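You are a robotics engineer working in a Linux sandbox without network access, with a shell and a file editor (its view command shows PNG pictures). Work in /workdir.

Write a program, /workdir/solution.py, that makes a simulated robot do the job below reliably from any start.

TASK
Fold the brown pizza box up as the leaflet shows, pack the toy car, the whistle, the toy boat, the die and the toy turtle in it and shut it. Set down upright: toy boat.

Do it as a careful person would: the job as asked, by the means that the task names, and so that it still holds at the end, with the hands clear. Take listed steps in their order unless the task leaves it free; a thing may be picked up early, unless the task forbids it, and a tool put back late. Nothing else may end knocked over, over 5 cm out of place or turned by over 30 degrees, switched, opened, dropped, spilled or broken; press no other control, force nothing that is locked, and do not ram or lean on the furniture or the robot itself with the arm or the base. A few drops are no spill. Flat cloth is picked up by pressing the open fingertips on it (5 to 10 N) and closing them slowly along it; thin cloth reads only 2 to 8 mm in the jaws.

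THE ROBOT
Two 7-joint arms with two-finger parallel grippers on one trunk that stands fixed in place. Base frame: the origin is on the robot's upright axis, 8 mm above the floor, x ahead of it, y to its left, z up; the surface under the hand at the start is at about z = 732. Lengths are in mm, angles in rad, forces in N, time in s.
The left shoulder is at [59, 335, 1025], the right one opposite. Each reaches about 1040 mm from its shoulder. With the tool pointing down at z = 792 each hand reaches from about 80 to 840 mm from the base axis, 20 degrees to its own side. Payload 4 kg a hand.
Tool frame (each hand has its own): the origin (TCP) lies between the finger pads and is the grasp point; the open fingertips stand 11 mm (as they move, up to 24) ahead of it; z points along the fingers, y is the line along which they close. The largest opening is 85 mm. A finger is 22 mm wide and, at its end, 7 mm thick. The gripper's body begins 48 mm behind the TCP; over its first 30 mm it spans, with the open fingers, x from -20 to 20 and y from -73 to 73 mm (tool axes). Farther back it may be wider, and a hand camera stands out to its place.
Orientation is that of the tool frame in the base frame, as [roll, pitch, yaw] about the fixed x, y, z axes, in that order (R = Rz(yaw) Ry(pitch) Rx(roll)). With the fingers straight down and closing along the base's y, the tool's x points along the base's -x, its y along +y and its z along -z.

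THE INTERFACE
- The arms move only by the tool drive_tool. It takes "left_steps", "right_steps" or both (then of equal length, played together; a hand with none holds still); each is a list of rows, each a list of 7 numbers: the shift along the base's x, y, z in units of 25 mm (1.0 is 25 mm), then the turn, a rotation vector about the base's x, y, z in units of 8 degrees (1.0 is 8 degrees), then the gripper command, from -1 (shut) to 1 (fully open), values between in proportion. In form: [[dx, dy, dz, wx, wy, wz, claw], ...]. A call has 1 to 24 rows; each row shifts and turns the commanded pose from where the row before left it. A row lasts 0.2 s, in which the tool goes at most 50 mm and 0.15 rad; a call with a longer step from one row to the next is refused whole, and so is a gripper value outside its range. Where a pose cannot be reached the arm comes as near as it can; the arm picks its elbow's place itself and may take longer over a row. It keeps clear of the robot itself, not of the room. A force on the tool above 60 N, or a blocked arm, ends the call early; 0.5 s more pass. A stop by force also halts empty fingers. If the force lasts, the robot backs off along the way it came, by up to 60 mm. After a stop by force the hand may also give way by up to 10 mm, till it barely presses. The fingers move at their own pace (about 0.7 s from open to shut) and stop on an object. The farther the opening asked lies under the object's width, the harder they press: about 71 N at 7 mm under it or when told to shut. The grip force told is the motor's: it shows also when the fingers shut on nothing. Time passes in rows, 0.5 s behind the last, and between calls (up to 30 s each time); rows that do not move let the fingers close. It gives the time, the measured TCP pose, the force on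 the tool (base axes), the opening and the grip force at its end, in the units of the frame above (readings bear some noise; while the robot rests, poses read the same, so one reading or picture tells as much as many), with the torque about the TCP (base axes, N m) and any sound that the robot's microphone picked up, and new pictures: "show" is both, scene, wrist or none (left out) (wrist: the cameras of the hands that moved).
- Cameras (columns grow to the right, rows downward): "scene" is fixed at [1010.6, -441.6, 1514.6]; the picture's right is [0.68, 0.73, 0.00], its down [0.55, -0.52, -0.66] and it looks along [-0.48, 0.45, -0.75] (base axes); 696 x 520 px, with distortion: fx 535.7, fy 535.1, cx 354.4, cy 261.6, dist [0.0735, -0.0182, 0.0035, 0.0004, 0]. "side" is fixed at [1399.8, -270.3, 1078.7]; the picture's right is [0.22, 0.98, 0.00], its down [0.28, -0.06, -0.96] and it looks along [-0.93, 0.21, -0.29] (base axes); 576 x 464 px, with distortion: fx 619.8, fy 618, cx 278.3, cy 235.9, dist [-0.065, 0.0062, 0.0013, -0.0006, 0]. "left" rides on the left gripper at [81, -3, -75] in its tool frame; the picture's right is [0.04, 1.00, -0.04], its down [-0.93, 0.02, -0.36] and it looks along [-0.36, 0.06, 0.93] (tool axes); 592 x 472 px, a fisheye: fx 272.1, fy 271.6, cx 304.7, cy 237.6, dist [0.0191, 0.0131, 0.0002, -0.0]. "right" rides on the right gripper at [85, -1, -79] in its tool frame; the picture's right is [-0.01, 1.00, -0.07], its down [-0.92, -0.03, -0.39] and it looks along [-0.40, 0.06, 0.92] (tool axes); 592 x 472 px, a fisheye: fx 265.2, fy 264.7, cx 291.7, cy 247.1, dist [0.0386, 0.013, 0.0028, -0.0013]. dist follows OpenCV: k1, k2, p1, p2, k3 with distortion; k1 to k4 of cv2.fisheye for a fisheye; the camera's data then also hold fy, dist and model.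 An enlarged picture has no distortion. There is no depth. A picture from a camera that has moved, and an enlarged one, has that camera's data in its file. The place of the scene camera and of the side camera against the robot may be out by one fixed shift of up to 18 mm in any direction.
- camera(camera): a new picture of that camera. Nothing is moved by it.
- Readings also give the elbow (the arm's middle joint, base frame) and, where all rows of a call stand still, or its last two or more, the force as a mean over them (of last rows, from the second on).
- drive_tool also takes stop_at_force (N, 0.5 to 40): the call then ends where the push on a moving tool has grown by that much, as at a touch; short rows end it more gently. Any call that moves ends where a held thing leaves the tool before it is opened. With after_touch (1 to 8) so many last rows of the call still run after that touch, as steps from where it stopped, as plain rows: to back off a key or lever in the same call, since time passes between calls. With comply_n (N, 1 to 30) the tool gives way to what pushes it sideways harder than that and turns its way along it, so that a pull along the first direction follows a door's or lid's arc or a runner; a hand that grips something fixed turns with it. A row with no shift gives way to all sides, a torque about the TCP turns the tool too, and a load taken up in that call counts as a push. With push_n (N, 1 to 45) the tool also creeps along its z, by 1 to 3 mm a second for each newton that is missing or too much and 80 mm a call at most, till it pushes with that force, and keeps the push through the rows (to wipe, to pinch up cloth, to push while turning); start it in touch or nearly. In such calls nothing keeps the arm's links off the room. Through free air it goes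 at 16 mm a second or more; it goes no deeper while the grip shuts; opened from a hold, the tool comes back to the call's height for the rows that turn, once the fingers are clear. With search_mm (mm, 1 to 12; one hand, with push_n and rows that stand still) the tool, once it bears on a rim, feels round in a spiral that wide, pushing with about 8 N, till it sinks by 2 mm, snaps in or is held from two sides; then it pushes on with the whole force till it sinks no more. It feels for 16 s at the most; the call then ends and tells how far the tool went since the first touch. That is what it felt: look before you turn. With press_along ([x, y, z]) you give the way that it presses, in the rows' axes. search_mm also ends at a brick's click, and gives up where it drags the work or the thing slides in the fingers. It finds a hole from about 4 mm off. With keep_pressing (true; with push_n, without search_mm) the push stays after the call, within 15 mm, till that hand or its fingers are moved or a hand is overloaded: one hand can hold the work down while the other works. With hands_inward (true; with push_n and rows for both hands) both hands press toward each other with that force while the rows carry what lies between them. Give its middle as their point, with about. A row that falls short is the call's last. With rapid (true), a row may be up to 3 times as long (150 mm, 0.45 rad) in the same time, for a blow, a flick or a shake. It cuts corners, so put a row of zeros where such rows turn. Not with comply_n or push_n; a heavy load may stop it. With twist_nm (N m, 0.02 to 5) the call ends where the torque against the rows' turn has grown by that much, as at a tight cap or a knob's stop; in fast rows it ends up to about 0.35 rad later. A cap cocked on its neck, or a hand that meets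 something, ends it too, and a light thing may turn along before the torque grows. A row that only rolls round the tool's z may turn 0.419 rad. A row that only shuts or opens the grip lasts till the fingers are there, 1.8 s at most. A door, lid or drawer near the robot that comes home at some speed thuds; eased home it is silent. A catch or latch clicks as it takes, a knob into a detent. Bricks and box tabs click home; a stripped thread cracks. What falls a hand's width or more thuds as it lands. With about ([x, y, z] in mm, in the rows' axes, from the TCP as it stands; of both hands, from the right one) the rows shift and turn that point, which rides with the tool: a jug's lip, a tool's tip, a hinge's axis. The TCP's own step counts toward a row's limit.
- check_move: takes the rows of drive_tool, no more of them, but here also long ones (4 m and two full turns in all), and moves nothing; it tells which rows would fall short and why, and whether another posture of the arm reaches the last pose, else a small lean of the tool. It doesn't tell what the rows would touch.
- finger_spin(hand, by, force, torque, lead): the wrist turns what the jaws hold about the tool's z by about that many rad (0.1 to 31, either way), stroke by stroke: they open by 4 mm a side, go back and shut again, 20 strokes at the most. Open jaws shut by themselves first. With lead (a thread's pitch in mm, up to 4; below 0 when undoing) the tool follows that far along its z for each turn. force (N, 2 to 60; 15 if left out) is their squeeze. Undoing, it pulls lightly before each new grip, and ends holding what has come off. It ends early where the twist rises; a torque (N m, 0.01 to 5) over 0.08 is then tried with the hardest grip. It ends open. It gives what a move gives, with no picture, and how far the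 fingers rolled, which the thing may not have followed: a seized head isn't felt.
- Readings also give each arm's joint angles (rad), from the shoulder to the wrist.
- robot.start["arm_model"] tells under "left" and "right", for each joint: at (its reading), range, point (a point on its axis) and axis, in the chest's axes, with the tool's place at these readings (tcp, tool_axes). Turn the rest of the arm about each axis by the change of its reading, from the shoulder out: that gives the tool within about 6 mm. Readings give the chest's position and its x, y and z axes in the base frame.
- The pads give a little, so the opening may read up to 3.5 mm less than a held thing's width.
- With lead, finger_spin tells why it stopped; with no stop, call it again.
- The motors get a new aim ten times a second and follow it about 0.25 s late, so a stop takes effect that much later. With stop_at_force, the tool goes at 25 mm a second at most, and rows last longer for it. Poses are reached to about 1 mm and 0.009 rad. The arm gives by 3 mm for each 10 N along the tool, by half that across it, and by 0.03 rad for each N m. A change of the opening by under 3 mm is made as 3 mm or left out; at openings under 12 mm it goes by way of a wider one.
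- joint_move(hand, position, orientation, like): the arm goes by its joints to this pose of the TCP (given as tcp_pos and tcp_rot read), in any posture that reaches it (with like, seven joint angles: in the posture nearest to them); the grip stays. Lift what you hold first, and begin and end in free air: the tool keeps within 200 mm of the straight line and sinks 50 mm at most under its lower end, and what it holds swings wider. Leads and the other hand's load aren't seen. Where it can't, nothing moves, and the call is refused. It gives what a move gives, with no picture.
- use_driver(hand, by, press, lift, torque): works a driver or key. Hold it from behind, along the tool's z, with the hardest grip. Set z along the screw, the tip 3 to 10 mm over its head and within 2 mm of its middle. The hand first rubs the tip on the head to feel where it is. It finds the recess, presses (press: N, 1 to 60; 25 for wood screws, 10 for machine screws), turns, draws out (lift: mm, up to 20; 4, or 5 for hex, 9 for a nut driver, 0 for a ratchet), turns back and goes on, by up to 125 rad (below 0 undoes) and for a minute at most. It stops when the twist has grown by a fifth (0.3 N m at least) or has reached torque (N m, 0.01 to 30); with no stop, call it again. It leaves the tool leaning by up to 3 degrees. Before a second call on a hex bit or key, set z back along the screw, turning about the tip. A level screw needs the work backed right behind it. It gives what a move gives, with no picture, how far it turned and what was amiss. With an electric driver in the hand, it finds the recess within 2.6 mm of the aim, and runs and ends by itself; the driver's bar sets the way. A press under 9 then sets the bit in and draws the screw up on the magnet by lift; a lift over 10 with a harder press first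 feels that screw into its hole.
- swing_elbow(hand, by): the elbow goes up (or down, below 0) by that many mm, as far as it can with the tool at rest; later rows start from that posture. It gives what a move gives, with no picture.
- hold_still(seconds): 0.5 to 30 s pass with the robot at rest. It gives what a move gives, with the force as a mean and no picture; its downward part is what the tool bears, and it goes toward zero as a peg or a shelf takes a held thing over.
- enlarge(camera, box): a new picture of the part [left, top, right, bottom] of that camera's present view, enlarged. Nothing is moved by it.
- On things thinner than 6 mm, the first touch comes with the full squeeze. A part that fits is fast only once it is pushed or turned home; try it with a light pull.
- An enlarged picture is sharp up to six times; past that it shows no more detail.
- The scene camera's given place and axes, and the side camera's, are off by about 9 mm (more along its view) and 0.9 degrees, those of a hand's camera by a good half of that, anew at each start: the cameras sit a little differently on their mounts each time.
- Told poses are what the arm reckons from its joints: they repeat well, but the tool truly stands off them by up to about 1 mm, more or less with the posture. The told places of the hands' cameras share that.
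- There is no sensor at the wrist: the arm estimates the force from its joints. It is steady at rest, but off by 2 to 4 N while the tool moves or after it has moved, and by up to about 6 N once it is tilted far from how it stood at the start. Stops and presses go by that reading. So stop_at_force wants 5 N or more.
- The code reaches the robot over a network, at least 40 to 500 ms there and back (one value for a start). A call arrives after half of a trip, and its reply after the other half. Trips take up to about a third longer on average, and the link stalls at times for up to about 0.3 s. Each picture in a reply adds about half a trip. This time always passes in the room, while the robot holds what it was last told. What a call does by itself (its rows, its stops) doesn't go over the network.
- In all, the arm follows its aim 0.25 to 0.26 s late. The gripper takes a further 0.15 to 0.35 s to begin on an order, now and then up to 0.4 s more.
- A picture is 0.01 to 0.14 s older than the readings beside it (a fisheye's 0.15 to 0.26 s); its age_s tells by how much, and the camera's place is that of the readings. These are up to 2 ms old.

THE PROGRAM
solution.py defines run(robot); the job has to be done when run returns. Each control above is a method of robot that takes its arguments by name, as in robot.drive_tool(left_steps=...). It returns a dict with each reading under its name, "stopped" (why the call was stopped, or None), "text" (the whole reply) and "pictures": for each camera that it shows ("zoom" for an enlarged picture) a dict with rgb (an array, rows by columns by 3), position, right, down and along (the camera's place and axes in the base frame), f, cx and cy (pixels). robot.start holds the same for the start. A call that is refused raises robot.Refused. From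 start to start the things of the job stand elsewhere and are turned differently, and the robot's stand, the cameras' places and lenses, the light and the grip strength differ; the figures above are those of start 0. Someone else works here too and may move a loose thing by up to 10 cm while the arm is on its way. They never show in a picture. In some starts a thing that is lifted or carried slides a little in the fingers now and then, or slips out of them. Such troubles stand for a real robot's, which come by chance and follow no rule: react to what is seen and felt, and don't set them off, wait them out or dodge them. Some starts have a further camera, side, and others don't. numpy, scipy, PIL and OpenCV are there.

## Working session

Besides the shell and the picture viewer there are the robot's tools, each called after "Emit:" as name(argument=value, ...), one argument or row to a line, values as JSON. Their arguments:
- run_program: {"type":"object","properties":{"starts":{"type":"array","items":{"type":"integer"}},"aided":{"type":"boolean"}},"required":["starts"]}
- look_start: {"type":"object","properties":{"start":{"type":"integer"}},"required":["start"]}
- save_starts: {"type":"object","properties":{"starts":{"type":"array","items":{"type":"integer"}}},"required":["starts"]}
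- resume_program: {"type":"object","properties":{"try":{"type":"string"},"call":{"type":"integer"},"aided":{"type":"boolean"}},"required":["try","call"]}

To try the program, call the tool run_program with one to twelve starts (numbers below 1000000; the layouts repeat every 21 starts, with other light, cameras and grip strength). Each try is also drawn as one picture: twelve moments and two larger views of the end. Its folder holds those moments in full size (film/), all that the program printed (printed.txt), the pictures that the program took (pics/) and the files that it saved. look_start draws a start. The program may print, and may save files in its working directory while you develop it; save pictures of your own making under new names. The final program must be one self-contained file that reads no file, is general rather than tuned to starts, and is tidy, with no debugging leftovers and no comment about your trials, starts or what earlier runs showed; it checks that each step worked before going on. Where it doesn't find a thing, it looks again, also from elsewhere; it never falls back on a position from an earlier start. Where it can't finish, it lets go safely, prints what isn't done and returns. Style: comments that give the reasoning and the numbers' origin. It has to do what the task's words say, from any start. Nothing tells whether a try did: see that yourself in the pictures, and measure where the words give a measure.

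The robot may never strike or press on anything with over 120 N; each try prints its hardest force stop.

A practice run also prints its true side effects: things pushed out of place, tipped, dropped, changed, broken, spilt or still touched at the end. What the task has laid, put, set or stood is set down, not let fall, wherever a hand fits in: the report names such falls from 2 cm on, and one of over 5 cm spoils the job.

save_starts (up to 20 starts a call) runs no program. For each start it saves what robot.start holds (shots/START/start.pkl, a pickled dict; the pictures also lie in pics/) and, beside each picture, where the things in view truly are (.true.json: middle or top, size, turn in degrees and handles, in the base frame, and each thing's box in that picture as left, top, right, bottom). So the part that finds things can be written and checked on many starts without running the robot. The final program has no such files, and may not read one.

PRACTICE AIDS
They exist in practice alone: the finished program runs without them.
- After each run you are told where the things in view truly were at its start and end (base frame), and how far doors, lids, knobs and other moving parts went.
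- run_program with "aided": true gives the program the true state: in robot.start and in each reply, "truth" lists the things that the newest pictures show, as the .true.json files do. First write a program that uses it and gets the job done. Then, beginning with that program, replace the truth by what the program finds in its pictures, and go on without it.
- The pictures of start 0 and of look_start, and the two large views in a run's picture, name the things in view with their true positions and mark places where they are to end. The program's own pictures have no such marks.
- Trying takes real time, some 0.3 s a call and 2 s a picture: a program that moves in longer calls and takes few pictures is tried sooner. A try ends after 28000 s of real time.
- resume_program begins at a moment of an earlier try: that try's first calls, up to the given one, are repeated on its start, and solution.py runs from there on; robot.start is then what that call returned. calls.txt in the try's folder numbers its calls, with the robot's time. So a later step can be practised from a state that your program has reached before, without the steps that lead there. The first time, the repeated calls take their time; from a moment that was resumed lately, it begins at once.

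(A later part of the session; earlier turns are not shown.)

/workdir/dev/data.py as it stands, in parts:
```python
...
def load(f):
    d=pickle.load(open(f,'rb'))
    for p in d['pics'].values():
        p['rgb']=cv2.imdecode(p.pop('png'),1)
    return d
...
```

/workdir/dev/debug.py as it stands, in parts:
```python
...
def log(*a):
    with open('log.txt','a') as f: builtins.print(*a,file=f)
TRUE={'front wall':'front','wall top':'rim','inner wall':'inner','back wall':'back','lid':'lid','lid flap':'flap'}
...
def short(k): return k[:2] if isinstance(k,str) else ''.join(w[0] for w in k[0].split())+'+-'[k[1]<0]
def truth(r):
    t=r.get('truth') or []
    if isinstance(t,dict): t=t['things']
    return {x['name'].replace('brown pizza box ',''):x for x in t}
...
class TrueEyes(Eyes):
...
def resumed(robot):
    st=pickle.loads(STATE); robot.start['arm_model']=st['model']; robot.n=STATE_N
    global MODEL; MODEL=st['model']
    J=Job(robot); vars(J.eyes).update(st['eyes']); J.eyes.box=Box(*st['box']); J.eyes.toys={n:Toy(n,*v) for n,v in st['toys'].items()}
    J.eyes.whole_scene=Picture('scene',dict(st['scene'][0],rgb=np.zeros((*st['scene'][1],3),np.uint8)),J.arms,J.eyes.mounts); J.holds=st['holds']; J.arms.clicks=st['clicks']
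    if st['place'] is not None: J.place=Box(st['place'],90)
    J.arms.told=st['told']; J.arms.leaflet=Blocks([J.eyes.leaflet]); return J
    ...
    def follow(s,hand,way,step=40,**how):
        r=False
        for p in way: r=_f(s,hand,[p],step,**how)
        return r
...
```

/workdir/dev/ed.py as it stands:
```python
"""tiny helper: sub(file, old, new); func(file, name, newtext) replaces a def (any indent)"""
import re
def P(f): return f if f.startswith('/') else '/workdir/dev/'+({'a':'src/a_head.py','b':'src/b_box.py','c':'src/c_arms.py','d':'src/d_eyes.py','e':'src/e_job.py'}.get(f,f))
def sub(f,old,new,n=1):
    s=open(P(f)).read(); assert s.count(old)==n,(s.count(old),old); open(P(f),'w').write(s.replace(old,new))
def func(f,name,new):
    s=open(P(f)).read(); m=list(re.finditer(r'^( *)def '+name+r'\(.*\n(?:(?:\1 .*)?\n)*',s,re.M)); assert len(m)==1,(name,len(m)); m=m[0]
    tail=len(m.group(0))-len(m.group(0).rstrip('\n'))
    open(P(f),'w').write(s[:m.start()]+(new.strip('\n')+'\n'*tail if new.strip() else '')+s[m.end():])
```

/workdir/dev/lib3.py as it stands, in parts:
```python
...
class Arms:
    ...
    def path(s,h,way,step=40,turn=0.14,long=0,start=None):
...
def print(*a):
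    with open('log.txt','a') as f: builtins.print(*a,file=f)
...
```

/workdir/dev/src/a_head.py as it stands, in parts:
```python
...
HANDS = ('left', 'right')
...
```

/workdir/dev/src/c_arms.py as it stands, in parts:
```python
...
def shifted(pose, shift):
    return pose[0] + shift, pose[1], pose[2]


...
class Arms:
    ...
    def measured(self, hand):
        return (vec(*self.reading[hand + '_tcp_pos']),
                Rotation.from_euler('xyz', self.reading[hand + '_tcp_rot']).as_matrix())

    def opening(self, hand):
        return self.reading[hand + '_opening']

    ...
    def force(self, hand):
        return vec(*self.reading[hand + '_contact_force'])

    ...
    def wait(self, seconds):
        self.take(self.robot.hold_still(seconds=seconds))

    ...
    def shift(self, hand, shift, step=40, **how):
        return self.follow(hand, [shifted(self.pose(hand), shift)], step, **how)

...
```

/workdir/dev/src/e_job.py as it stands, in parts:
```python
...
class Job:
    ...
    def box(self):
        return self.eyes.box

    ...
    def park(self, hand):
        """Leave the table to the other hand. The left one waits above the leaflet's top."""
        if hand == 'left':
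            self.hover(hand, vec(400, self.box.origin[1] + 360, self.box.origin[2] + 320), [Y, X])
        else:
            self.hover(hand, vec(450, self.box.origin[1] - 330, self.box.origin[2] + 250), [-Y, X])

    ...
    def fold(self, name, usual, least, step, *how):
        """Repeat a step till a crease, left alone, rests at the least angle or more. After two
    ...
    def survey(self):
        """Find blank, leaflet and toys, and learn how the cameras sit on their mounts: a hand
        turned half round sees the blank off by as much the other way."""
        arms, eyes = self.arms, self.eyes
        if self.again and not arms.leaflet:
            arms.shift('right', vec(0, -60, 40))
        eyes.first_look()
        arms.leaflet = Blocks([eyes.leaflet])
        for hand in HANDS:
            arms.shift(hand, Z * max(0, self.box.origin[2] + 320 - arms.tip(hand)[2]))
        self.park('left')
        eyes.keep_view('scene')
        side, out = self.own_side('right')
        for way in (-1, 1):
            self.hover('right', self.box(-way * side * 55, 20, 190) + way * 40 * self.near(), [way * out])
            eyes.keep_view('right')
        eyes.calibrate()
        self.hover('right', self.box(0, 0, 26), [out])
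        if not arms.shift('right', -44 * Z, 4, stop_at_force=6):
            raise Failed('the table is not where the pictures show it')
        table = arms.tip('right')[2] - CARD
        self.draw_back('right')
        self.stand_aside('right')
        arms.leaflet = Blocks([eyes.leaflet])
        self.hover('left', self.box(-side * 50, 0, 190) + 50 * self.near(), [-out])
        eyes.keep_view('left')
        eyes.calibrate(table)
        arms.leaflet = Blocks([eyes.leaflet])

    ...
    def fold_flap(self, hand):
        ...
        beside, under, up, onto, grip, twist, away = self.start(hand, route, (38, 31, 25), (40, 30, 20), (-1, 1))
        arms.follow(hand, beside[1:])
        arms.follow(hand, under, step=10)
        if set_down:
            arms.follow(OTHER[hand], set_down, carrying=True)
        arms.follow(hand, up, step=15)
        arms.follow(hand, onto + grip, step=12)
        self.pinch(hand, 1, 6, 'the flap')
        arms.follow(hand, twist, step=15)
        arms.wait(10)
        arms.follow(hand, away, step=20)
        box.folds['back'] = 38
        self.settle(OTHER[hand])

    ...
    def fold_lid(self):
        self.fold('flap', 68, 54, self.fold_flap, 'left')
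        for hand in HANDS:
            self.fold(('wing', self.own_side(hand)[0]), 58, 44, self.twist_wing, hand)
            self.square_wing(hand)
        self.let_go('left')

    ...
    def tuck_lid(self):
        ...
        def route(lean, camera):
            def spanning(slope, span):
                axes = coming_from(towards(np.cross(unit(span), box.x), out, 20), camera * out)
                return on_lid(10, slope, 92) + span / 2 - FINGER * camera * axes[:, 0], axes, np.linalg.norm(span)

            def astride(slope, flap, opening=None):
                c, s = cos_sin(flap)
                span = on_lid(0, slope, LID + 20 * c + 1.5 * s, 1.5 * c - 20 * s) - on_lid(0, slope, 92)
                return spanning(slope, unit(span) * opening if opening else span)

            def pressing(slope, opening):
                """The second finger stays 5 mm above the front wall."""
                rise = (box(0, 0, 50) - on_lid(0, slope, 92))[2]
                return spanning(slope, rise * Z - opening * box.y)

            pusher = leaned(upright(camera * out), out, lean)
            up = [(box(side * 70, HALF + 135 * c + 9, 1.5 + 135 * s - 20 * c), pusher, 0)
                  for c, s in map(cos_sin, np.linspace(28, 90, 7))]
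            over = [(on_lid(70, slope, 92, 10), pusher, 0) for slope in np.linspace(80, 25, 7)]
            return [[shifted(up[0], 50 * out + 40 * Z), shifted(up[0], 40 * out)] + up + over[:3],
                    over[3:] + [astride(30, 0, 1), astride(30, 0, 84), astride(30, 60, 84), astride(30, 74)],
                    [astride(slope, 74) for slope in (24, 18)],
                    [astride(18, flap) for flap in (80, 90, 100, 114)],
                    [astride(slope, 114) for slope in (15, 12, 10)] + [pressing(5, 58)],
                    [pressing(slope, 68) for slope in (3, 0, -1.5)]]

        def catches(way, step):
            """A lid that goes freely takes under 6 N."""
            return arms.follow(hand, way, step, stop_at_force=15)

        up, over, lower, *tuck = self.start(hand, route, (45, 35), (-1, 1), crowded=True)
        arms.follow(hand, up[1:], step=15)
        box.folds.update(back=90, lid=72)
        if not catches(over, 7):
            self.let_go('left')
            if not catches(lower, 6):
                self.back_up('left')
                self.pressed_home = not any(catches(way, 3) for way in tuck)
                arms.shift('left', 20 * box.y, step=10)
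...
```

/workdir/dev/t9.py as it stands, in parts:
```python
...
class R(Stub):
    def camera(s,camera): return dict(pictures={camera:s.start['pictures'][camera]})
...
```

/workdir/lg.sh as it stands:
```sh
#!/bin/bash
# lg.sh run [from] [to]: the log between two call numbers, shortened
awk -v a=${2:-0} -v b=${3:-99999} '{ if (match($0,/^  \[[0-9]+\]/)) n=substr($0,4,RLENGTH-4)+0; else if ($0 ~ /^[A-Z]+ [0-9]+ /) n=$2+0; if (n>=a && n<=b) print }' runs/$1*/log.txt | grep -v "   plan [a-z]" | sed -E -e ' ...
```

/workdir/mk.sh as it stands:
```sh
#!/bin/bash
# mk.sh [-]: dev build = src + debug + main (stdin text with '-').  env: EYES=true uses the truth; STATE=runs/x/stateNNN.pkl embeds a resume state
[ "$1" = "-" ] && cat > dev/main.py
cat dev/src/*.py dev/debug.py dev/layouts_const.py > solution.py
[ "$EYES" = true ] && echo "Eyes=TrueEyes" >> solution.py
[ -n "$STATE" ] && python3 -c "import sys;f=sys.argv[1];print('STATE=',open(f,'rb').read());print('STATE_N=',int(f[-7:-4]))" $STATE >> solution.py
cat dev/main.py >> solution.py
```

```bash
cd /workdir && cat runs/046_start1013/printed.txt | head; cat runs/047_start1013/printed.txt | head; tail -12 runs/047_start1013/solution.py; python3 - <<'E'
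import pickle
d=pickle.load(open('runs/045_start1036/look529.pkl','rb'))
for k,v in d['truth'].items(): print(k,{a:b for a,b in v.items() if a not in('name','box')})
E
```

```text
Stopped, as the box is not to be seen. Not done: shutting the lid
        log('STUCK',e,' > '.join(f'{f.name}:{f.lineno}' for f in traceback.extract_tb(e.__traceback__))); zoom(JOB.eyes)
def stepwise():
    _f=Arms.follow
    def follow(s,hand,way,step=40,**how):
        r=False
        for p in way: r=_f(s,hand,[p],step,**how)
        return r
    Arms.follow=follow
LAYOUTS={(591.0, -122.0): {'toy car': {'centre': [408.0, 23.0], 'yaw': -171.0}, 'whistle': {'centre': [519.0, 70.0], 'yaw': 77.0}, 'toy boat': {'centre': [868.0, 29.0], 'yaw': -173.0}, 'die': {'centre': [858.0, 90.0], 'yaw': -82.0}, 'toy turtle': {'centre': [662.0, 74.0], 'yaw': 25.0}, 'box leaflet': {'centre': [669.0, 223.0], 'yaw': -2.0}}, (538.0, -72.0): {'toy car': {'centre': [664.0, 43.0], 'yaw': 165.0}, 'whistle': {'centre': [367.0, 55.0], 'yaw': 166.0}, 'toy boat': {'centre': [355.0, 112.0], 'yaw': -177.0}, 'die': {'centre': [607.0, 76.0], 'yaw': 44.0}, 'toy turtle': {'centre': [847.0, 12.0], 'yaw': -64.0}, 'box leaflet': {'centre': [621.0, 252.0], 'yaw': -6.0}}, (552.0, -69.0): {'toy car': {'centre': [439.0, 135.0], 'yaw': -165.0}, 'whistle': {'centre': [284.0, 96.0], 'yaw': 132.0}, 'toy boat': {'centre': [618.0, 138.0], 'yaw': 17.0}, 'die': {'centre': [347.0, 74.0], 'yaw': -146.0}, 'toy turtle': {'centre': [690.0, 159.0], 'yaw': -110.0}, 'box leaflet': {'centre': [551.0, 313.0], 'yaw': 7.0}}, (528.0, -80.0): {'toy car': {'centre': [490.0, 95.0], 'yaw': -154.0}, 'whistle': {'centre': [646.0, 83.0], 'yaw': 57.0}, 'toy boat': {'centre': [911.0, -16.0], 'yaw': 14.0}, 'die': {'centre': [598.0, 99.0], 'yaw': 92.0}, 'toy turtle':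 {'centre': [738.0, 46.0], 'yaw': 178.0}, 'box leaflet': {'centre': [691.0, 227.0], 'yaw': -6.0}}, (497.0, -71.0): {'toy car': {'centre': [589.0, 90.0], 'yaw': 165.0}, 'whistle': {'centre': [313.0, 39.0], 'yaw': -73.0}, 'toy boat': {'centre': [353.0, 104.0], 'yaw': -30.0}, 'die': {'centre': [763.0, 38.0], 'yaw': 178.0}, 'toy turtle': {'centre': [698.0, 61.0], 'yaw': -39.0}, 'box leaflet': {'centre': [565.0, 253.0], 'yaw': -1.0}}, (468.0, -203.0): {'toy car': {'centre': [454.0, -9.0], 'yaw': 2.0}, 'whistle': {'centre': [342.0, -9.0], 'yaw': -40.0}, 'toy boat': {'centre': [597.0, -15.0], 'yaw': 54.0}, 'die': {'centre': [840.0, -137.0], 'yaw': 82.0}, 'toy turtle': {'centre': [740.0, -20.0], 'yaw': 75.0}, 'box leaflet': {'centre': [628.0, 134.0], 'yaw': -1.0}}, (553.0, -32.0): {'toy car': {'centre': [743.0, 159.0], 'yaw': -97.0}, 'whistle': {'centre': [924.0, 171.0], 'yaw': -22.0}, 'toy boat': {'centre': [390.0, 113.0], 'yaw': 6.0}, 'die': {'centre': [507.0, 138.0], 'yaw': -115.0}, 'toy turtle': {'centre': [839.0, 164.0], 'yaw': 120.0}, 'box leaflet': {'centre': [660.0, 323.0], 'yaw': 5.0}}, (536.0, -118.0): {'toy car': {'centre': [539.0, 28.0], 'yaw': -7.0}, 'whistle': {'centre': [324.0, 18.0], 'yaw': -63.0}, 'toy boat': {'centre': [410.0, 49.0], 'yaw': 158.0}, 'die': {'centre': [618.0, 20.0], 'yaw': -96.0}, 'toy turtle': {'centre': [841.0, -7.0], 'yaw': -39.0}, 'box leaflet': {'centre': [617.0, 192.0], 'yaw': -3.0}}, (544.0, -66.0): {'toy car': {'centre': [341.0, 80.0], 'yaw': -85.0}, 'whistle': {'centre': [834.0, -15.0], 'yaw': 14.0}, 'toy boat': {'centre': [738.0, 101.0], 'yaw': -169.0}, 'die': {'centre': [765.0, -60.0], 'yaw': 90.0}, 'toy turtle': {'centre': [505.0, 74.0], 'yaw': -162.0}, 'box leaflet': {'centre': [646.0, 258.0], 'yaw': 5.0}}, (548.0, -139.0): {'toy car':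 {'centre': [450.0, 31.0], 'yaw': 111.0}, 'whistle': {'centre': [377.0, -18.0], 'yaw': -125.0}, 'toy boat': {'centre': [692.0, 43.0], 'yaw': -147.0}, 'die': {'centre': [863.0, 49.0], 'yaw': -60.0}, 'toy turtle': {'centre': [889.0, -131.0], 'yaw': -10.0}, 'box leaflet': {'centre': [603.0, 185.0], 'yaw': 3.0}}, (637.0, -212.0): {'toy car': {'centre': [413.0, -14.0], 'yaw': -70.0}, 'whistle': {'centre': [531.0, -14.0], 'yaw': -16.0}, 'toy boat': {'centre': [631.0, -26.0], 'yaw': -1.0}, 'die': {'centre': [758.0, -35.0], 'yaw': 21.0}, 'toy turtle': {'centre': [905.0, -86.0], 'yaw': -125.0}, 'box leaflet': {'centre': [660.0, 106.0], 'yaw': -4.0}}, (601.0, -168.0): {'toy car': {'centre': [314.0, -14.0], 'yaw': 123.0}, 'whistle': {'centre': [515.0, 1.0], 'yaw': 0.0}, 'toy boat': {'centre': [792.0, -68.0], 'yaw': -107.0}, 'die': {'centre': [827.0, -126.0], 'yaw': -22.0}, 'toy turtle': {'centre': [367.0, 9.0], 'yaw': 174.0}, 'box leaflet': {'centre': [622.0, 125.0], 'yaw': -7.0}}, (614.0, -146.0): {'toy car': {'centre': [422.0, -25.0], 'yaw': 60.0}, 'whistle': {'centre': [870.0, -20.0], 'yaw': -91.0}, 'toy boat': {'centre': [608.0, 47.0], 'yaw': 179.0}, 'die': {'centre': [930.0, 40.0], 'yaw': -3.0}, 'toy turtle': {'centre': [473.0, 30.0], 'yaw': 27.0}, 'box leaflet': {'centre': [668.0, 208.0], 'yaw': 2.0}}, (568.0, -135.0): {'toy car': {'centre': [459.0, 4.0], 'yaw': -21.0}, 'whistle': {'centre': [337.0, -33.0], 'yaw': -134.0}, 'toy boat': {'centre': [854.0, 75.0], 'yaw': 43.0}, 'die': {'centre': [668.0, 110.0], 'yaw': -169.0}, 'toy turtle': {'centre': [886.0, 31.0], 'yaw': -19.0}, 'box leaflet': {'centre': [592.0, 229.0], 'yaw': 7.0}}, (635.0, -112.0): {'toy car': {'centre': [436.0, 84.0], 'yaw': -156.0}, 'whistle': {'centre': [434.0, -15.0], 'yaw': 35.0}, 'toy boat': {'centre':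 [642.0, 99.0], 'yaw': -47.0}, 'die': {'centre': [712.0, 69.0], 'yaw': 39.0}, 'toy turtle': {'centre': [547.0, 86.0], 'yaw': -79.0}, 'box leaflet': {'centre': [685.0, 232.0], 'yaw': -6.0}}, (493.0, -131.0): {'toy car': {'centre': [826.0, 65.0], 'yaw': 2.0}, 'whistle': {'centre': [664.0, 77.0], 'yaw': -170.0}, 'toy boat': {'centre': [327.0, 68.0], 'yaw': 131.0}, 'die': {'centre': [749.0, -5.0], 'yaw': 121.0}, 'toy turtle': {'centre': [869.0, -64.0], 'yaw': 143.0}, 'box leaflet': {'centre': [678.0, 214.0], 'yaw': -4.0}}, (579.0, 30.0): {'toy car': {'centre': [397.0, 208.0], 'yaw': 41.0}, 'whistle': {'centre': [307.0, 90.0], 'yaw': -20.0}, 'toy boat': {'centre': [809.0, 264.0], 'yaw': -13.0}, 'die': {'centre': [737.0, 219.0], 'yaw': -6.0}, 'toy turtle': {'centre': [535.0, 212.0], 'yaw': 105.0}, 'box leaflet': {'centre': [545.0, 377.0], 'yaw': 3.0}}, (543.0, -174.0): {'toy car': {'centre': [883.0, 11.0], 'yaw': -35.0}, 'whistle': {'centre': [445.0, 34.0], 'yaw': 130.0}, 'toy boat': {'centre': [801.0, 19.0], 'yaw': -142.0}, 'die': {'centre': [924.0, -46.0], 'yaw': -117.0}, 'toy turtle': {'centre': [330.0, 36.0], 'yaw': 79.0}, 'box leaflet': {'centre': [620, 185], 'yaw': 0}}, (523.0, 6.0): {'toy car': {'centre': [821.0, 164.0], 'yaw': -3.0}, 'whistle': {'centre': [348.0, 135.0], 'yaw': 8.0}, 'toy boat': {'centre': [302.0, -48.0], 'yaw': 120.0}, 'die': {'centre': [601.0, 184.0], 'yaw': 164.0}, 'toy turtle': {'centre': [459.0, 157.0], 'yaw': -30.0}, 'box leaflet': {'centre': [532.0, 315.0], 'yaw': 5.0}}, (574.0, -157.0): {'toy car': {'centre': [316.0, -126.0], 'yaw': -36.0}, 'whistle': {'centre': [500.0, 39.0], 'yaw': -100.0}, 'toy boat': {'centre': [820.0, 5.0], 'yaw': 75.0}, 'die': {'centre': [717.0, 36.0], 'yaw': -127.0}, 'toy turtle': {'centre': [625.0, 6.0], 'yaw': 122.0},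 'box leaflet': {'centre': [579.0, 181.0], 'yaw': -4.0}}, (644.0, -97.0): {'toy car': {'centre': [439.0, 25.0], 'yaw': 47.0}, 'whistle': {'centre': [336.0, -20.0], 'yaw': -28.0}, 'toy boat': {'centre': [567.0, 58.0], 'yaw': -3.0}, 'die': {'centre': [711.0, 93.0], 'yaw': 120.0}, 'toy turtle': {'centre': [874.0, 83.0], 'yaw': 54.0}, 'box leaflet': {'centre': [588.0, 221.0], 'yaw': 4.0}}}
def main(robot):
    log(angles(robot.start))
    r=robot.camera(camera='scene'); log(angles(r)); robot.camera(camera='right')
brown pizza box {'centre': [581.0, -140.0, 735.0], 'size': [163.0, 163.0, 3.0], 'yaw': 91.0, 'tilt': 0, 'foot_top_z': [733.0, 736.0]}
toy car {'centre': [536.0, -101.0, 747.0], 'size': [45.0, 26.0, 21.0], 'yaw': 1.0, 'tilt': 0, 'foot_top_z': [736.0, 757.0]}
inside {'top': [579.0, -140.0, 736.0], 'size': [136.0, 126.0], 'yaw': 91.0}
whistle {'centre': [612.0, -99.0, 745.0], 'size': [52.0, 26.0, 17.0], 'yaw': 1.0, 'tilt': 0, 'foot_top_z': [736.0, 753.0]}
toy boat {'centre': [541.0, -182.0, 749.0], 'size': [47.0, 25.0, 26.0], 'yaw': -180.0, 'tilt': 0, 'foot_top_z': [736.0, 762.0]}
die {'centre': [573.0, -138.0, 748.0], 'size': [24.0, 24.0, 24.0], 'yaw': -88.0, 'tilt': 0, 'foot_top_z': [736.0, 760.0]}
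toy turtle {'centre': [621.0, -162.0, 745.0], 'size': [42.0, 28.0, 18.0], 'yaw': -88.0, 'tilt': 0, 'foot_top_z': [736.0, 755.0]}
box leaflet {'centre': [617.0, 192.0, 866.0], 'size': [420.0, 193.0, 265.0], 'yaw': -3.0, 'tilt': 0, 'foot_top_z': [733.0, 998.0]}
left lid wing {'centre': [578.0, -217.0, 766.0], 'handles': [[588.0, -217.0, 757.0]], 'moves': 'turns', 'axis': [1.0, 0.02, 0.08], 'pivot': [574.0, -217.0, 781.0], 'now': 89.4, 'shut_open': [90.0, 0.0]}
left back ear {'centre': [503.0, -200.0, 756.0], 'handles': [[503.0, -183.0, 748.0]], 'moves': 'turns', 'axis': [0.0, 0.02, -1.0], 'pivot': [504.0, -223.0, 756.0], 'now': 89.2, 'shut_open': [90.0, 0.0]}
left side {'centre': [582.0, -222.0, 755.0], 'moves': 'turns', 'axis': [-1.0, -0.02, 0.0], 'pivot': [582.0, -222.0, 735.0], 'now': 88.6, 'shut_open': [90.0, 0.0]}
folded orange t-shirt {'centre': [480.0, 435.0, 743.0], 'size': [189.0, 229.0, 21.0], 'yaw': 86.0, 'tilt': 0, 'foot_top_z': [731.0, 755.0]}
back wall {'centre': [498.0, -141.0, 755.0], 'moves': 'turns', 'axis': [-0.02, 1.0, 0.0], 'pivot': [499.0, -141.0, 735.0], 'now': 86.5, 'shut_open': [90.0, 0.0]}
lid {'centre': [573.0, -140.0, 781.0], 'moves': 'turns', 'axis': [-0.02, 1.0, 0.0], 'pivot': [497.0, -141.0, 776.0], 'now': 89.1, 'shut_open': [90.0, 0.0]}
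left front ear {'centre': [660.0, -195.0, 756.0], 'handles': [[660.0, -175.0, 748.0]], 'moves': 'turns', 'axis': [0.0, -0.02, 1.0], 'pivot': [660.0, -221.0, 756.0], 'now': 89.5, 'shut_open': [90.0, 0.0]}
```

```bash
cd /workdir && STATE=runs/046_start1013/state482.pkl ./mk.sh - <<'E'
def main(robot):
    J=resumed(robot); A=J.arms; A.told={h:(*A.measured(h),A.opening(h)) for h in HANDS}
    def show(t):
        T={}
        for c in ('scene','left','right'): T.update(truth(robot.camera(camera=c)))
        log(t,T['brown pizza box']['centre'],{short(k):T[n]['now'] for n,k in TRUE.items() if n in T and short(k) in('ba','li','fl','w+','w-','s+','s-','fr')},A.force('right'))
    show('start')
    A.shift('left',20*J.box.y,10); show('left off')
    for hold in (0,30,30):
        if hold: A.wait(hold)
        for i in range(3):
            A.shift('right',3*Z,3); show(f'hold{hold} up{3*i+3}')
        A.wait(3); show('waited')
        A.shift('right',-9*Z,3); show('down')
    for i in range(3):
        A.shift('right',-3*Z,3); show('deeper')
    A.shift('right',18*Z,3); show('up9')
    A.wait(3); show('waited')
E
```

```text
(no output)
```

Emit:
resume_program(
  try="046_start1013",
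  call=499,
  aided=true,
)

```text
start 1013: the program ran to its end; ended at 855 s after 89 calls; force stops 0; side effects: none; picture: runs/048_start1013/film.png
truly, at the start (base frame, mm): brown pizza box middle [468.0, -203.0, 732.0], turned -84.0 degrees; toy car middle [454.0, -9.0, 741.0], turned 2.0 degrees; brown pizza box inside top [469.0, -203.0, 734.0], turned -84.0 degrees; whistle middle [342.0, -9.0, 740.0], turned -40.0 degrees; toy boat middle [597.0, -15.0, 745.0], turned 54.0 degrees; die middle [840.0, -137.0, 743.0], turned 82.0 degrees; toy turtle middle [740.0, -20.0, 740.0], turned 75.0 degrees; brown pizza box right side middle [478.0, -304.0, 732.0], turned to 0.0 degrees (shut 90.0, open 0.0); brown pizza box right front ear middle [375.0, -315.0, 732.0], turned to -0.0 degrees (shut 90.0, open 0.0); box leaflet middle [628.0, 134.0, 864.0], turned -1.0 degrees; brown pizza box right back ear middle [579.0, -294.0, 732.0], turned to 0.0 degrees (shut 90.0, open 0.0); brown pizza box front wall middle [366.0, -214.0, 732.0], turned to -0.0 degrees (shut 90.0, open 0.0); brown pizza box wall top middle [342.0, -216.0, 732.0], turned to 0.0 degrees (shut 90.0, open 0.0); brown pizza box inner wall middle [319.0, -218.0, 732.0], turned to 0.0 degrees (shut 90.0, open 0.0); brown pizza box back wall middle [569.0, -192.0, 732.0], turned to -0.0 degrees (shut 90.0, open 0.0); brown pizza box right lid wing middle [678.0, -274.0, 732.0], turned to 0.0 degrees (shut 90.0, open 0.0)
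truly, at the end (base frame, mm): brown pizza box middle [572.0, -218.0, 732.0], turned 89.0 degrees; toy car middle [528.0, -184.0, 744.0], turned -1.0 degrees; brown pizza box inside top [570.0, -218.0, 734.0], turned 89.0 degrees; whistle middle [603.0, -182.0, 743.0], turned -2.0 degrees; toy boat middle [527.0, -260.0, 748.0], turned 178.0 degrees; die middle [564.0, -218.0, 746.0], turned -1.0 degrees; toy turtle middle [604.0, -256.0, 743.0], turned 1.0 degrees; brown pizza box back wall middle [489.0, -216.0, 753.0], turned to 86.9 degrees (shut 90.0, open 0.0); brown pizza box lid middle [565.0, -218.0, 773.0], turned to 93.1 degrees (shut 90.0, open 0.0); brown pizza box wall top middle [650.0, -220.0, 774.0], turned to 83.6 degrees (shut 90.0, open 0.0); brown pizza box lid flap middle [642.0, -220.0, 757.0], turned to 86.2 degrees (shut 90.0, open 0.0); brown pizza box inner wall middle [647.0, -220.0, 754.0], turned to 95.3 degrees (shut 90.0, open 0.0); brown pizza box front wall middle [654.0, -220.0, 753.0], turned to 89.3 degrees (shut 90.0, open 0.0); brown pizza box left back ear middle [492.0, -275.0, 753.0], turned to 89.3 degrees (shut 90.0, open 0.0); brown pizza box right back ear middle [495.0, -158.0, 753.0], turned to 89.3 degrees (shut 90.0, open 0.0); brown pizza box left front ear middle [649.0, -276.0, 753.0], turned to 89.5 degrees (shut 90.0, open 0.0)
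truly, parts that move: brown pizza box right side turns from 90 (shut) to 0 (open) degrees: 0 at the start, 0 to 144.3 on the way, 88.8 at the end; brown pizza box right front ear turns from 90 (shut) to 0 (open) degrees: -0 at the start, -23.4 to 151.8 on the way, 89.5 at the end; brown pizza box right back ear turns from 90 (shut) to 0 (open) degrees: 0 at the start, -23.4 to 157.2 on the way, 89.3 at the end; brown pizza box front wall turns from 90 (shut) to 0 (open) degrees: -0 at the start, -0 to 90.7 on the way, 89.3 at the end; brown pizza box wall top turns from 90 (shut) to 0 (open) degrees: 0 at the start, 0 to 89.5 on the way, 83.6 at the end; brown pizza box inner wall turns from 90 (shut) to 0 (open) degrees: 0 at the start, 0 to 109.3 on the way, 95.3 at the end; brown pizza box back wall turns from 90 (shut) to 0 (open) degrees: -0 at the start, -0 to 90.6 on the way, 86.9 at the end; brown pizza box right lid wing turns from 90 (shut) to 0 (open) degrees: 0 at the start, -0.2 to 165 on the way, 95 at the end
```

```bash
cd /workdir && cat runs/048_start1013/log.txt | sed -e "s/'//g" | cut -c1-200
```

```text
start [568.0, -218.0, 732.0] {fr: 89.3, ba: 87.5, li: 94.2, fl: 85.4} [ 0.3 -0.3  2.9]
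  [486]  l [  0.4 110.4  19.3] err [ 0.1 -0.   0. ] F [ 0.7  0.  -0.8] oF [-0. -0.  3.] g 68.8 box[568, -218, 732] 90 t0 fr=89 ri=84 in=95 ba=88 li=94 fl=85 be+=90 fe-=90 be-=89
left off [568.0, -218.0, 732.0] {fr: 89.3, ba: 87.5, li: 94.2, fl: 85.4} [ 0.4 -0.5  3. ]
  [490]  r [  0.8 -43.7  52.5] err [ 0.7 -0.5 -0.4] F [-0.1  2.2  0.5] oF [ 0.  0. -1.] g 68.0 box[569, -218, 732] 90 t0 fr=89 ri=84 in=95 ba=87 li=93 fl=86 be+=89 fe-=90 be-=89
hold0 up3 [569.0, -218.0, 732.0] {fr: 89.3, ba: 86.9, li: 93.1, fl: 86.3} [-2.2 -0.1  0.5]
  [494]  r [  0.4 -43.6  55.7] err [ 0.3 -0.4 -0.2] F [-1.6  0.9  0.1] oF [ 0.  0. -1.] g 68.0 box[569, -218, 732] 90 t0 fr=89 ri=84 in=95 ba=87 li=91 fl=88 be+=89 fe-=90 be-=89
hold0 up6 [569.0, -218.0, 732.0] {fr: 89.3, ba: 86.7, li: 91.2, fl: 87.6} [-0.9 -1.6  0.1]
  [498]  r [  0.2 -43.8  58. ] err [ 0.1 -0.6 -0.9] F [-0.3  1.2 -0.8] oF [ 0.  0. -1.] g 68.0 box[568, -218, 732] 90 t0 fr=89 ri=84 in=95 ba=87 li=90 fl=88 be+=89 fe-=90 be-=89
hold0 up9 [568.0, -218.0, 732.0] {fr: 89.3, ba: 86.6, li: 89.6, fl: 88.5} [-1.2 -0.3 -0.8]
waited [568.0, -218.0, 732.0] {fr: 89.3, ba: 86.5, li: 89.6, fl: 88.5} [-1.1 -0.5 -0.7]
  [506]  r [  0.5 -43.7  49.8] err [ 0.4 -0.5 -0.1] F [-1.6 -0.5  2.1] oF [ 1.  0. -1.] g 68.0 box[568, -217, 732] 90 t0 fr=89 ri=84 in=95 ba=87 li=95 fl=85 be+=89 fe-=90 be-=89
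down [568.0, -217.0, 732.0] {fr: 89.3, ba: 87.1, li: 94.6, fl: 85.0} [ 0.5 -1.6  2.1]
  [511]  r [  0.3 -43.7  52.2] err [ 0.2 -0.5 -0.7] F [-0.2 -1.5  1.6] oF [ 1.  0. -1.] g 68.0 box[568, -217, 732] 90 t0 fr=89 ri=84 in=95 ba=87 li=93 fl=86 be+=89 fe-=90 be-=89
hold30 up3 [568.0, -217.0, 732.0] {fr: 89.3, ba: 86.9, li: 93.4, fl: 86.0} [ 1.5 -0.2  1.6]
  [515]  r [  0.1 -43.6  55.8] err [ 0.1 -0.4 -0.1] F [ 0.1 -0.1  0.7] oF [ 1.  0. -1.] g 68.0 box[568, -217, 732] 90 t0 fr=89 ri=84 in=95 ba=87 li=93 fl=86 be+=89 fe-=90 be-=89
hold30 up6 [568.0, -217.0, 732.0] {fr: 89.3, ba: 86.9, li: 93.4, fl: 86.0} [0.1 0.1 0.7]
  [519]  r [  0.4 -43.6  58.9] err [ 0.3 -0.4  0. ] F [-0.3  1.8  0.9] oF [ 0.  0. -1.] g 68.0 box[568, -217, 732] 90 t0 fr=89 ri=84 in=95 ba=87 li=93 fl=86 be+=89 fe-=90 be-=89
hold30 up9 [568.0, -217.0, 732.0] {fr: 89.3, ba: 86.9, li: 93.4, fl: 86.0} [-1.8 -0.3  0.9]
waited [568.0, -217.0, 732.0] {fr: 89.3, ba: 86.9, li: 93.4, fl: 86.0} [-1.8 -0.2  0.9]
  [527]  r [  0.6 -44.2  49.9] err [ 0.5 -1.  -0. ] F [-0.6 -2.   3.6] oF [ 0.  0. -1.] g 68.0 box[567, -217, 732] 90 t0 fr=89 ri=84 in=95 ba=87 li=95 fl=85 be+=89 fe-=90 be-=89
down [567.0, -217.0, 732.0] {fr: 89.3, ba: 87.1, li: 94.7, fl: 84.9} [ 2.  -0.6  3.6]
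  [532]  r [  0.4 -43.9  51.9] err [ 0.3 -0.7 -1. ] F [0.2 0.3 2.2] oF [ 0.  0. -1.] g 68.0 box[567, -217, 732] 90 t0 fr=89 ri=84 in=95 ba=87 li=93 fl=86 be+=89 fe-=90 be-=89
hold30 up3 [567.0, -217.0, 732.0] {fr: 89.3, ba: 86.9, li: 93.4, fl: 86.0} [-0.3  0.2  2.2]
  [536]  r [  0.3 -43.6  55.9] err [ 0.2 -0.4  0. ] F [-0.7  0.3  0. ] oF [ 0.  0. -1.] g 68.0 box[567, -217, 732] 90 t0 fr=89 ri=84 in=95 ba=87 li=93 fl=86 be+=89 fe-=90 be-=89
hold30 up6 [567.0, -217.0, 732.0] {fr: 89.3, ba: 86.9, li: 93.4, fl: 86.0} [-0.3 -0.7  0. ]
  [540]  r [  0.5 -43.6  58.7] err [ 0.4 -0.4 -0.2] F [-3.  -0.2  0.2] oF [ 0.  0. -1.] g 68.0 box[567, -217, 732] 90 t0 fr=89 ri=84 in=95 ba=87 li=93 fl=86 be+=89 fe-=90 be-=89
hold30 up9 [567.0, -217.0, 732.0] {fr: 89.3, ba: 86.9, li: 93.4, fl: 86.0} [ 0.2 -3.   0.2]
waited [567.0, -217.0, 732.0] {fr: 89.3, ba: 86.9, li: 93.4, fl: 86.0} [ 0.2 -3.   0.2]
  [548]  r [  0.6 -44.   49.8] err [ 0.5 -0.8 -0.1] F [-0.7  0.9  3.6] oF [ 0.  0. -1.] g 68.0 box[567, -217, 732] 90 t0 fr=89 ri=84 in=95 ba=87 li=95 fl=85 be+=89 fe-=90 be-=89
down [567.0, -217.0, 732.0] {fr: 89.3, ba: 87.1, li: 94.7, fl: 84.8} [-0.9 -0.7  3.6]
  [552]  r [  0.2 -44.1  48.4] err [ 0.2 -0.9  1.5] F [-1.   1.7  3.9] oF [ 0.  0. -1.] g 68.4 box[567, -217, 732] 90 t0 fr=89 ri=84 in=95 ba=87 li=95 fl=84 be+=89 fe-=90 be-=89
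deeper [567.0, -217.0, 732.0] {fr: 89.3, ba: 87.1, li: 95.3, fl: 84.2} [-1.7 -1.   3.9]
  [556]  r [  0.6 -43.7  47.6] err [ 0.5 -0.5  3.7] F [-0.9  2.8  8.7] oF [ 0.  0. -1.] g 68.8 box[567, -217, 732] 90 t0 fr=89 ri=84 in=95 ba=87 li=95 fl=84 be+=89 fe-=90 be-=89
deeper [567.0, -217.0, 732.0] {fr: 89.3, ba: 87.1, li: 95.3, fl: 84.2} [-2.8 -0.9  8.7]
  [560]  r [  1.  -43.7  44.9] err [ 1.  -0.4  4. ] F [-1.2  2.7  8.4] oF [ 0.  0. -1.] g 69.2 box[574, -218, 732] 88 t0 fr=89 ri=84 in=95 ba=87 li=95 fl=84 be+=89 fe-=90 be-=89
deeper [575.0, -218.0, 732.0] {fr: 89.3, ba: 87.2, li: 95.2, fl: 84.3} [-2.7 -1.2  8.4]
  [564]  r [  0.3 -43.2  58.6] err [ 0.2  0.  -0.3] F [-0.6  0.4 -0.9] oF [ 1. -0. -1.] g 68.0 box[572, -218, 732] 89 t0 fr=89 ri=84 in=95 ba=87 li=93 fl=86 be+=89 fe-=90 be-=89
up9 [572.0, -218.0, 732.0] {fr: 89.3, ba: 86.9, li: 93.1, fl: 86.2} [-0.4 -0.6 -0.9]
waited [572.0, -218.0, 732.0] {fr: 89.3, ba: 86.9, li: 93.1, fl: 86.2} [-0.4 -0.7 -0.8]
```

```bash
cd /workdir && python3 - <<'E'
import sys; sys.path.insert(0,'dev')
from ed import *
sub('e',"""        arms.follow(hand, twist, step=15)
        arms.wait(10)
""","""        arms.follow(hand, twist, step=15)
""")
sub('e',"self.fold('flap', 68, 54,","self.fold('flap', 62, 48,")
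sub('e',"""                    [pressing(slope, 68) for slope in (3, 0, -1.5)]]
""","""                    [pressing(slope, 68) for slope in (3, 0, -1.5)],
                    [shifted(pressing(-1.5, 68), by) for by in (10 * Z, 16 * Z + 170 * out)]]
""")
sub('e',"up, over, lower, *tuck = ","up, over, lower, *tuck, off = ")
sub('e',"""            self.park('left')
        arms.shift(hand, 60 * Z, step=20)
        self.park(hand)
""","""            self.park('left')
        if self.pressed_home:
            arms.wait(30)
        arms.shift(hand, 10 * Z, step=2)
        arms.shift(hand, 6 * Z + 170 * out, step=15)
        self.park(hand)
""")
E
W=170 ./lg.sh 046_start1019 155 215 | head -60; grep -n "plan roll_front" runs/04[16]*/log.txt runs/038*/log.txt| cut -c1-120
```

```text
LOOK 156 236s cpu0 [605.5 -167.7 738.1] 94.0 ag[56.] 
 [157] hold_side<roll_front l [80.9 29. 13.9] err [-0.2 -1. -0.1] F [-1.9 -0.2 -0.6] g 34.4 
 [158] pinch<hold_side l [81. 28.8 13.7] err [-0.1 -1.2 -0.3] F [-1.7 -1. -0.5] g 2.9 
LOOK 162 241s cpu1 [605.7 -167.4 738.1] 94.2 ag[61.] 
 [164] roll_front<fold_front r [-115. -159.2 70.2] err [-0. 1. 0.2] F [-0.9 -2. -2.5] g 0.0 
 [165] roll_front<fold_front r [-105.1 -160.1 11.9] err [-0.1 0.1 -0.1] F [-0.7 -2.9 -1.8] g 0.0 
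 [166] roll_front<fold_front l [80.7 33.2 50.2] err [-0.2 -1. 0.1] F [-2.7 0.6 -0.3] g 2.9 
 [167] roll_front<fold_front r [-65.8 -159.8 11.8] err [0.2 0.3 -0.2] F [0.2 -3.5 -1. ] g 0.0 
 [168] roll_front<fold_front l [80.5 27.7 15.5] err [-0.4 -2.4 1.5] F [-0.8 1.4 3.1] g 3.1 
 [169] roll_front<fold_front r [-43.8 -93.8 73.9] err [0.2 0.2 0.4] F [-0.5 -1.9 0. ] g 0.0 
LOOK 173 259s cpu1 [604.8 -166.3 738.1] 94.1 ag[54.] fr=92 
 [175] roll_front<fold_front r [-44.8 -71.8 43. ] err [0.2 0.1 3.9] F [-0.1 -1.2 4.5] g 45.1 
 [176] roll_front<fold_front r [-42.4 -74. 9.4] err [2.7 3.9 1.4] F [1.2 3.4 2.4] g 22.8 
 [177] roll_front<fold_front r [-42.3 -74.8 9.4] err [2.7 4.1 1.4] F [1.2 4.7 2.8] g 22.3 
 [178] pinch<roll_front r [-42.3 -74.8 9.4] err [2.7 4. 1.4] F [1.2 4.6 2.7] g 22.3 
RETRY roll_front () the right hand did not get hold of both layers of the front wall roll_front:1543 > pinch:1168
 [179] draw_back<clear_hands r [-44.7 -78.1 8.8] err [0.4 0.8 0.8] F [0.4 1.3 -0.4] g 38.9 
 [180] draw_back<clear_hands r [-53.7 -79.2 77.9] err [-0.1 -0.3 0.5] F [0.5 -0.7 -0.7] g 38.4 
 [181] draw_back<let_go l [79.4 27.9 13.9] err [-0.2 -1.6 -0.1] F [-1.5 0.5 -0.9] g 14.8 
 [182] draw_back<let_go l [79.5 39.9 82.7] err [-0.2 -1.7 -0.3] F [-0.6 0.1 -0.1] g 14.8 
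 [184] hover<park l [373.1 178. 321.3] err [-0.4 -0.8 1.3] F [-1.4 0.3 -0.3] g 0.0 
 [185] hover<park r [-318. 176.8 250.4] err [0.3 -1. 0.4] F [-0.5 -1.1 -1.3] g 0.0 
LOOK 189 292s cpu1 [604.6 -166.8 738.1] 94.6 ag[55.] fr=52 
 [190] hover<stand_aside r [-163.5 39.6 129.1] err [1.5 -0.4 -0.9] F [-0.4 -0.7 0.2] g 0.0 
 [191] press_base<square_side l [44.8 -1.2 71.7] err [-0.2 -1.2 1.7] F [-1.7 1. -0.8] g 0.0 
LOOK 195 301s cpu2 [605.1 -167.4 738.1] 94.6 ag[51.] 
 [196] press_base<square_side l [45. -0.7 12.9] err [-0.6 -1.1 0.9] F [-0.8 0.3 -0.3] g 0.0 
 [197] press_base<square_side l [45.2 -0.9 6.6] err [-0.6 -3.3 8.6] F [2.3 3.3 9.5] g 0.0 
LOOK 201 307s cpu2 [605.2 -167.4 738.1] 94.6 ag[50.] 
 [202] square_side<roll_front r [-115.1 -49.8 71.2] err [-0.1 0.2 1.2] F [-0.1 -0.8 -0.3] g 0.0 
 [203] square_side<roll_front r [-114.1 -50.5 70.4] err [0.9 -0.5 0.4] F [-1.2 -0.8 -2.1] g 0.0 
 [204] let_go<hold_side l [45.6 -0.3 13.1] err [-0.1 -0.8 1.1] F [-0.1 0.5 -0.5] g 0.0 
 [205] draw_back<let_go l [75.4 -0.8 76.6] err [0.1 -1.3 1.1] F [-1.3 0.8 -1.2] g 0.0 
 [206] hover<stand_aside r [-164.4 40.2 130. ] err [0.6 0.2 0. ] F [0.4 -1.6 -0.2] g 0.0 
 [208] hold_side<roll_front l [84.1 27.8 71. ] err [0.6 -2.2 1. ] F [-1.2 1.1 0.5] g 36.0 
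LOOK 212 328s cpu2 [605.7 -167.4 738.1] 94.5 ag[49.] 
 [213] hold_side<roll_front l [82.6 28.8 15.1] err [1.2 -1.7 1.1] F [-2. -0.4 1.1] g 36.0 
 [214] pinch<hold_side l [82. 28.2 15.2] err [0.5 -2.3 1.2] F [-2.3 0.1 1.4] g 2.9 
runs/041_start1016/log.txt:129:   plan roll_front<fold_front right score 20 rank 1 rows 6 swing 0 cpu 0.1
runs/041_start1021/log.txt:119:   plan roll_front<fold_front right score 20 rank 1 rows 6 swing 0 cpu 0.1
runs/041_start1028/log.txt:129:   plan roll_front<fold_front right score 14 rank 1 rows 7 swing 1 cpu 0.4
runs/041_start1032/log.txt:119:   plan roll_front<fold_front right score 17 rank 1 rows 7 swing 0 cpu 0.2
runs/041_start1036/log.txt:129:   plan roll_front<fold_front right score 20 rank 1 rows 6 swing 0 cpu 0.1
runs/041_start1039/log.txt:129:   plan roll_front<fold_front right score 14 rank 1 rows 7 swing 1 cpu 0.4
runs/046_start1009/log.txt:129:   plan roll_front<fold_front right score 17 rank 1 rows 7 swing 0 cpu 0.2
runs/046_start1012/log.txt:119:   plan roll_front<fold_front right score 17 rank 2 rows 7 swing 0 cpu 0.2
runs/046_start1013/log.txt:119:   plan roll_front<fold_front right score 20 rank 1 rows 6 swing 0 cpu 0.1
runs/046_start1014/log.txt:119:   plan roll_front<fold_front right score 20 rank 1 rows 6 swing 0 cpu 0.1
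runs/046_start1017/log.txt:119:   plan roll_front<fold_front right score 20 rank 1 rows 6 swing 0 cpu 0.1
runs/046_start1019/log.txt:119:   plan roll_front<fold_front right score 19 rank 1 rows 7 swing 1 cpu 0.1
runs/046_start1019/log.txt:162:   plan roll_front<fold_front right score 20 rank 0 rows 5 swing 0 cpu 0.0
runs/046_start1019/log.txt:200:   plan roll_front<fold_front right score 20 rank 0 rows 5 swing 0 cpu 0.0
runs/038_start105/log.txt:119:   plan roll_front<fold_front right score 20 rank 1 rows 6 swing 0 cpu 0.1
runs/038_start115/log.txt:129:   plan roll_front<fold_front right score 13 rank 0 rows 7 swing 2 cpu 0.3
runs/038_start122/log.txt:119:   plan roll_front<fold_front right score 15 rank 3 rows 6 swing 0 cpu 0.3
runs/038_start124/log.txt:129:   plan roll_front<fold_front right score 16 rank 2 rows 6 swing 0 cpu 0.2
```

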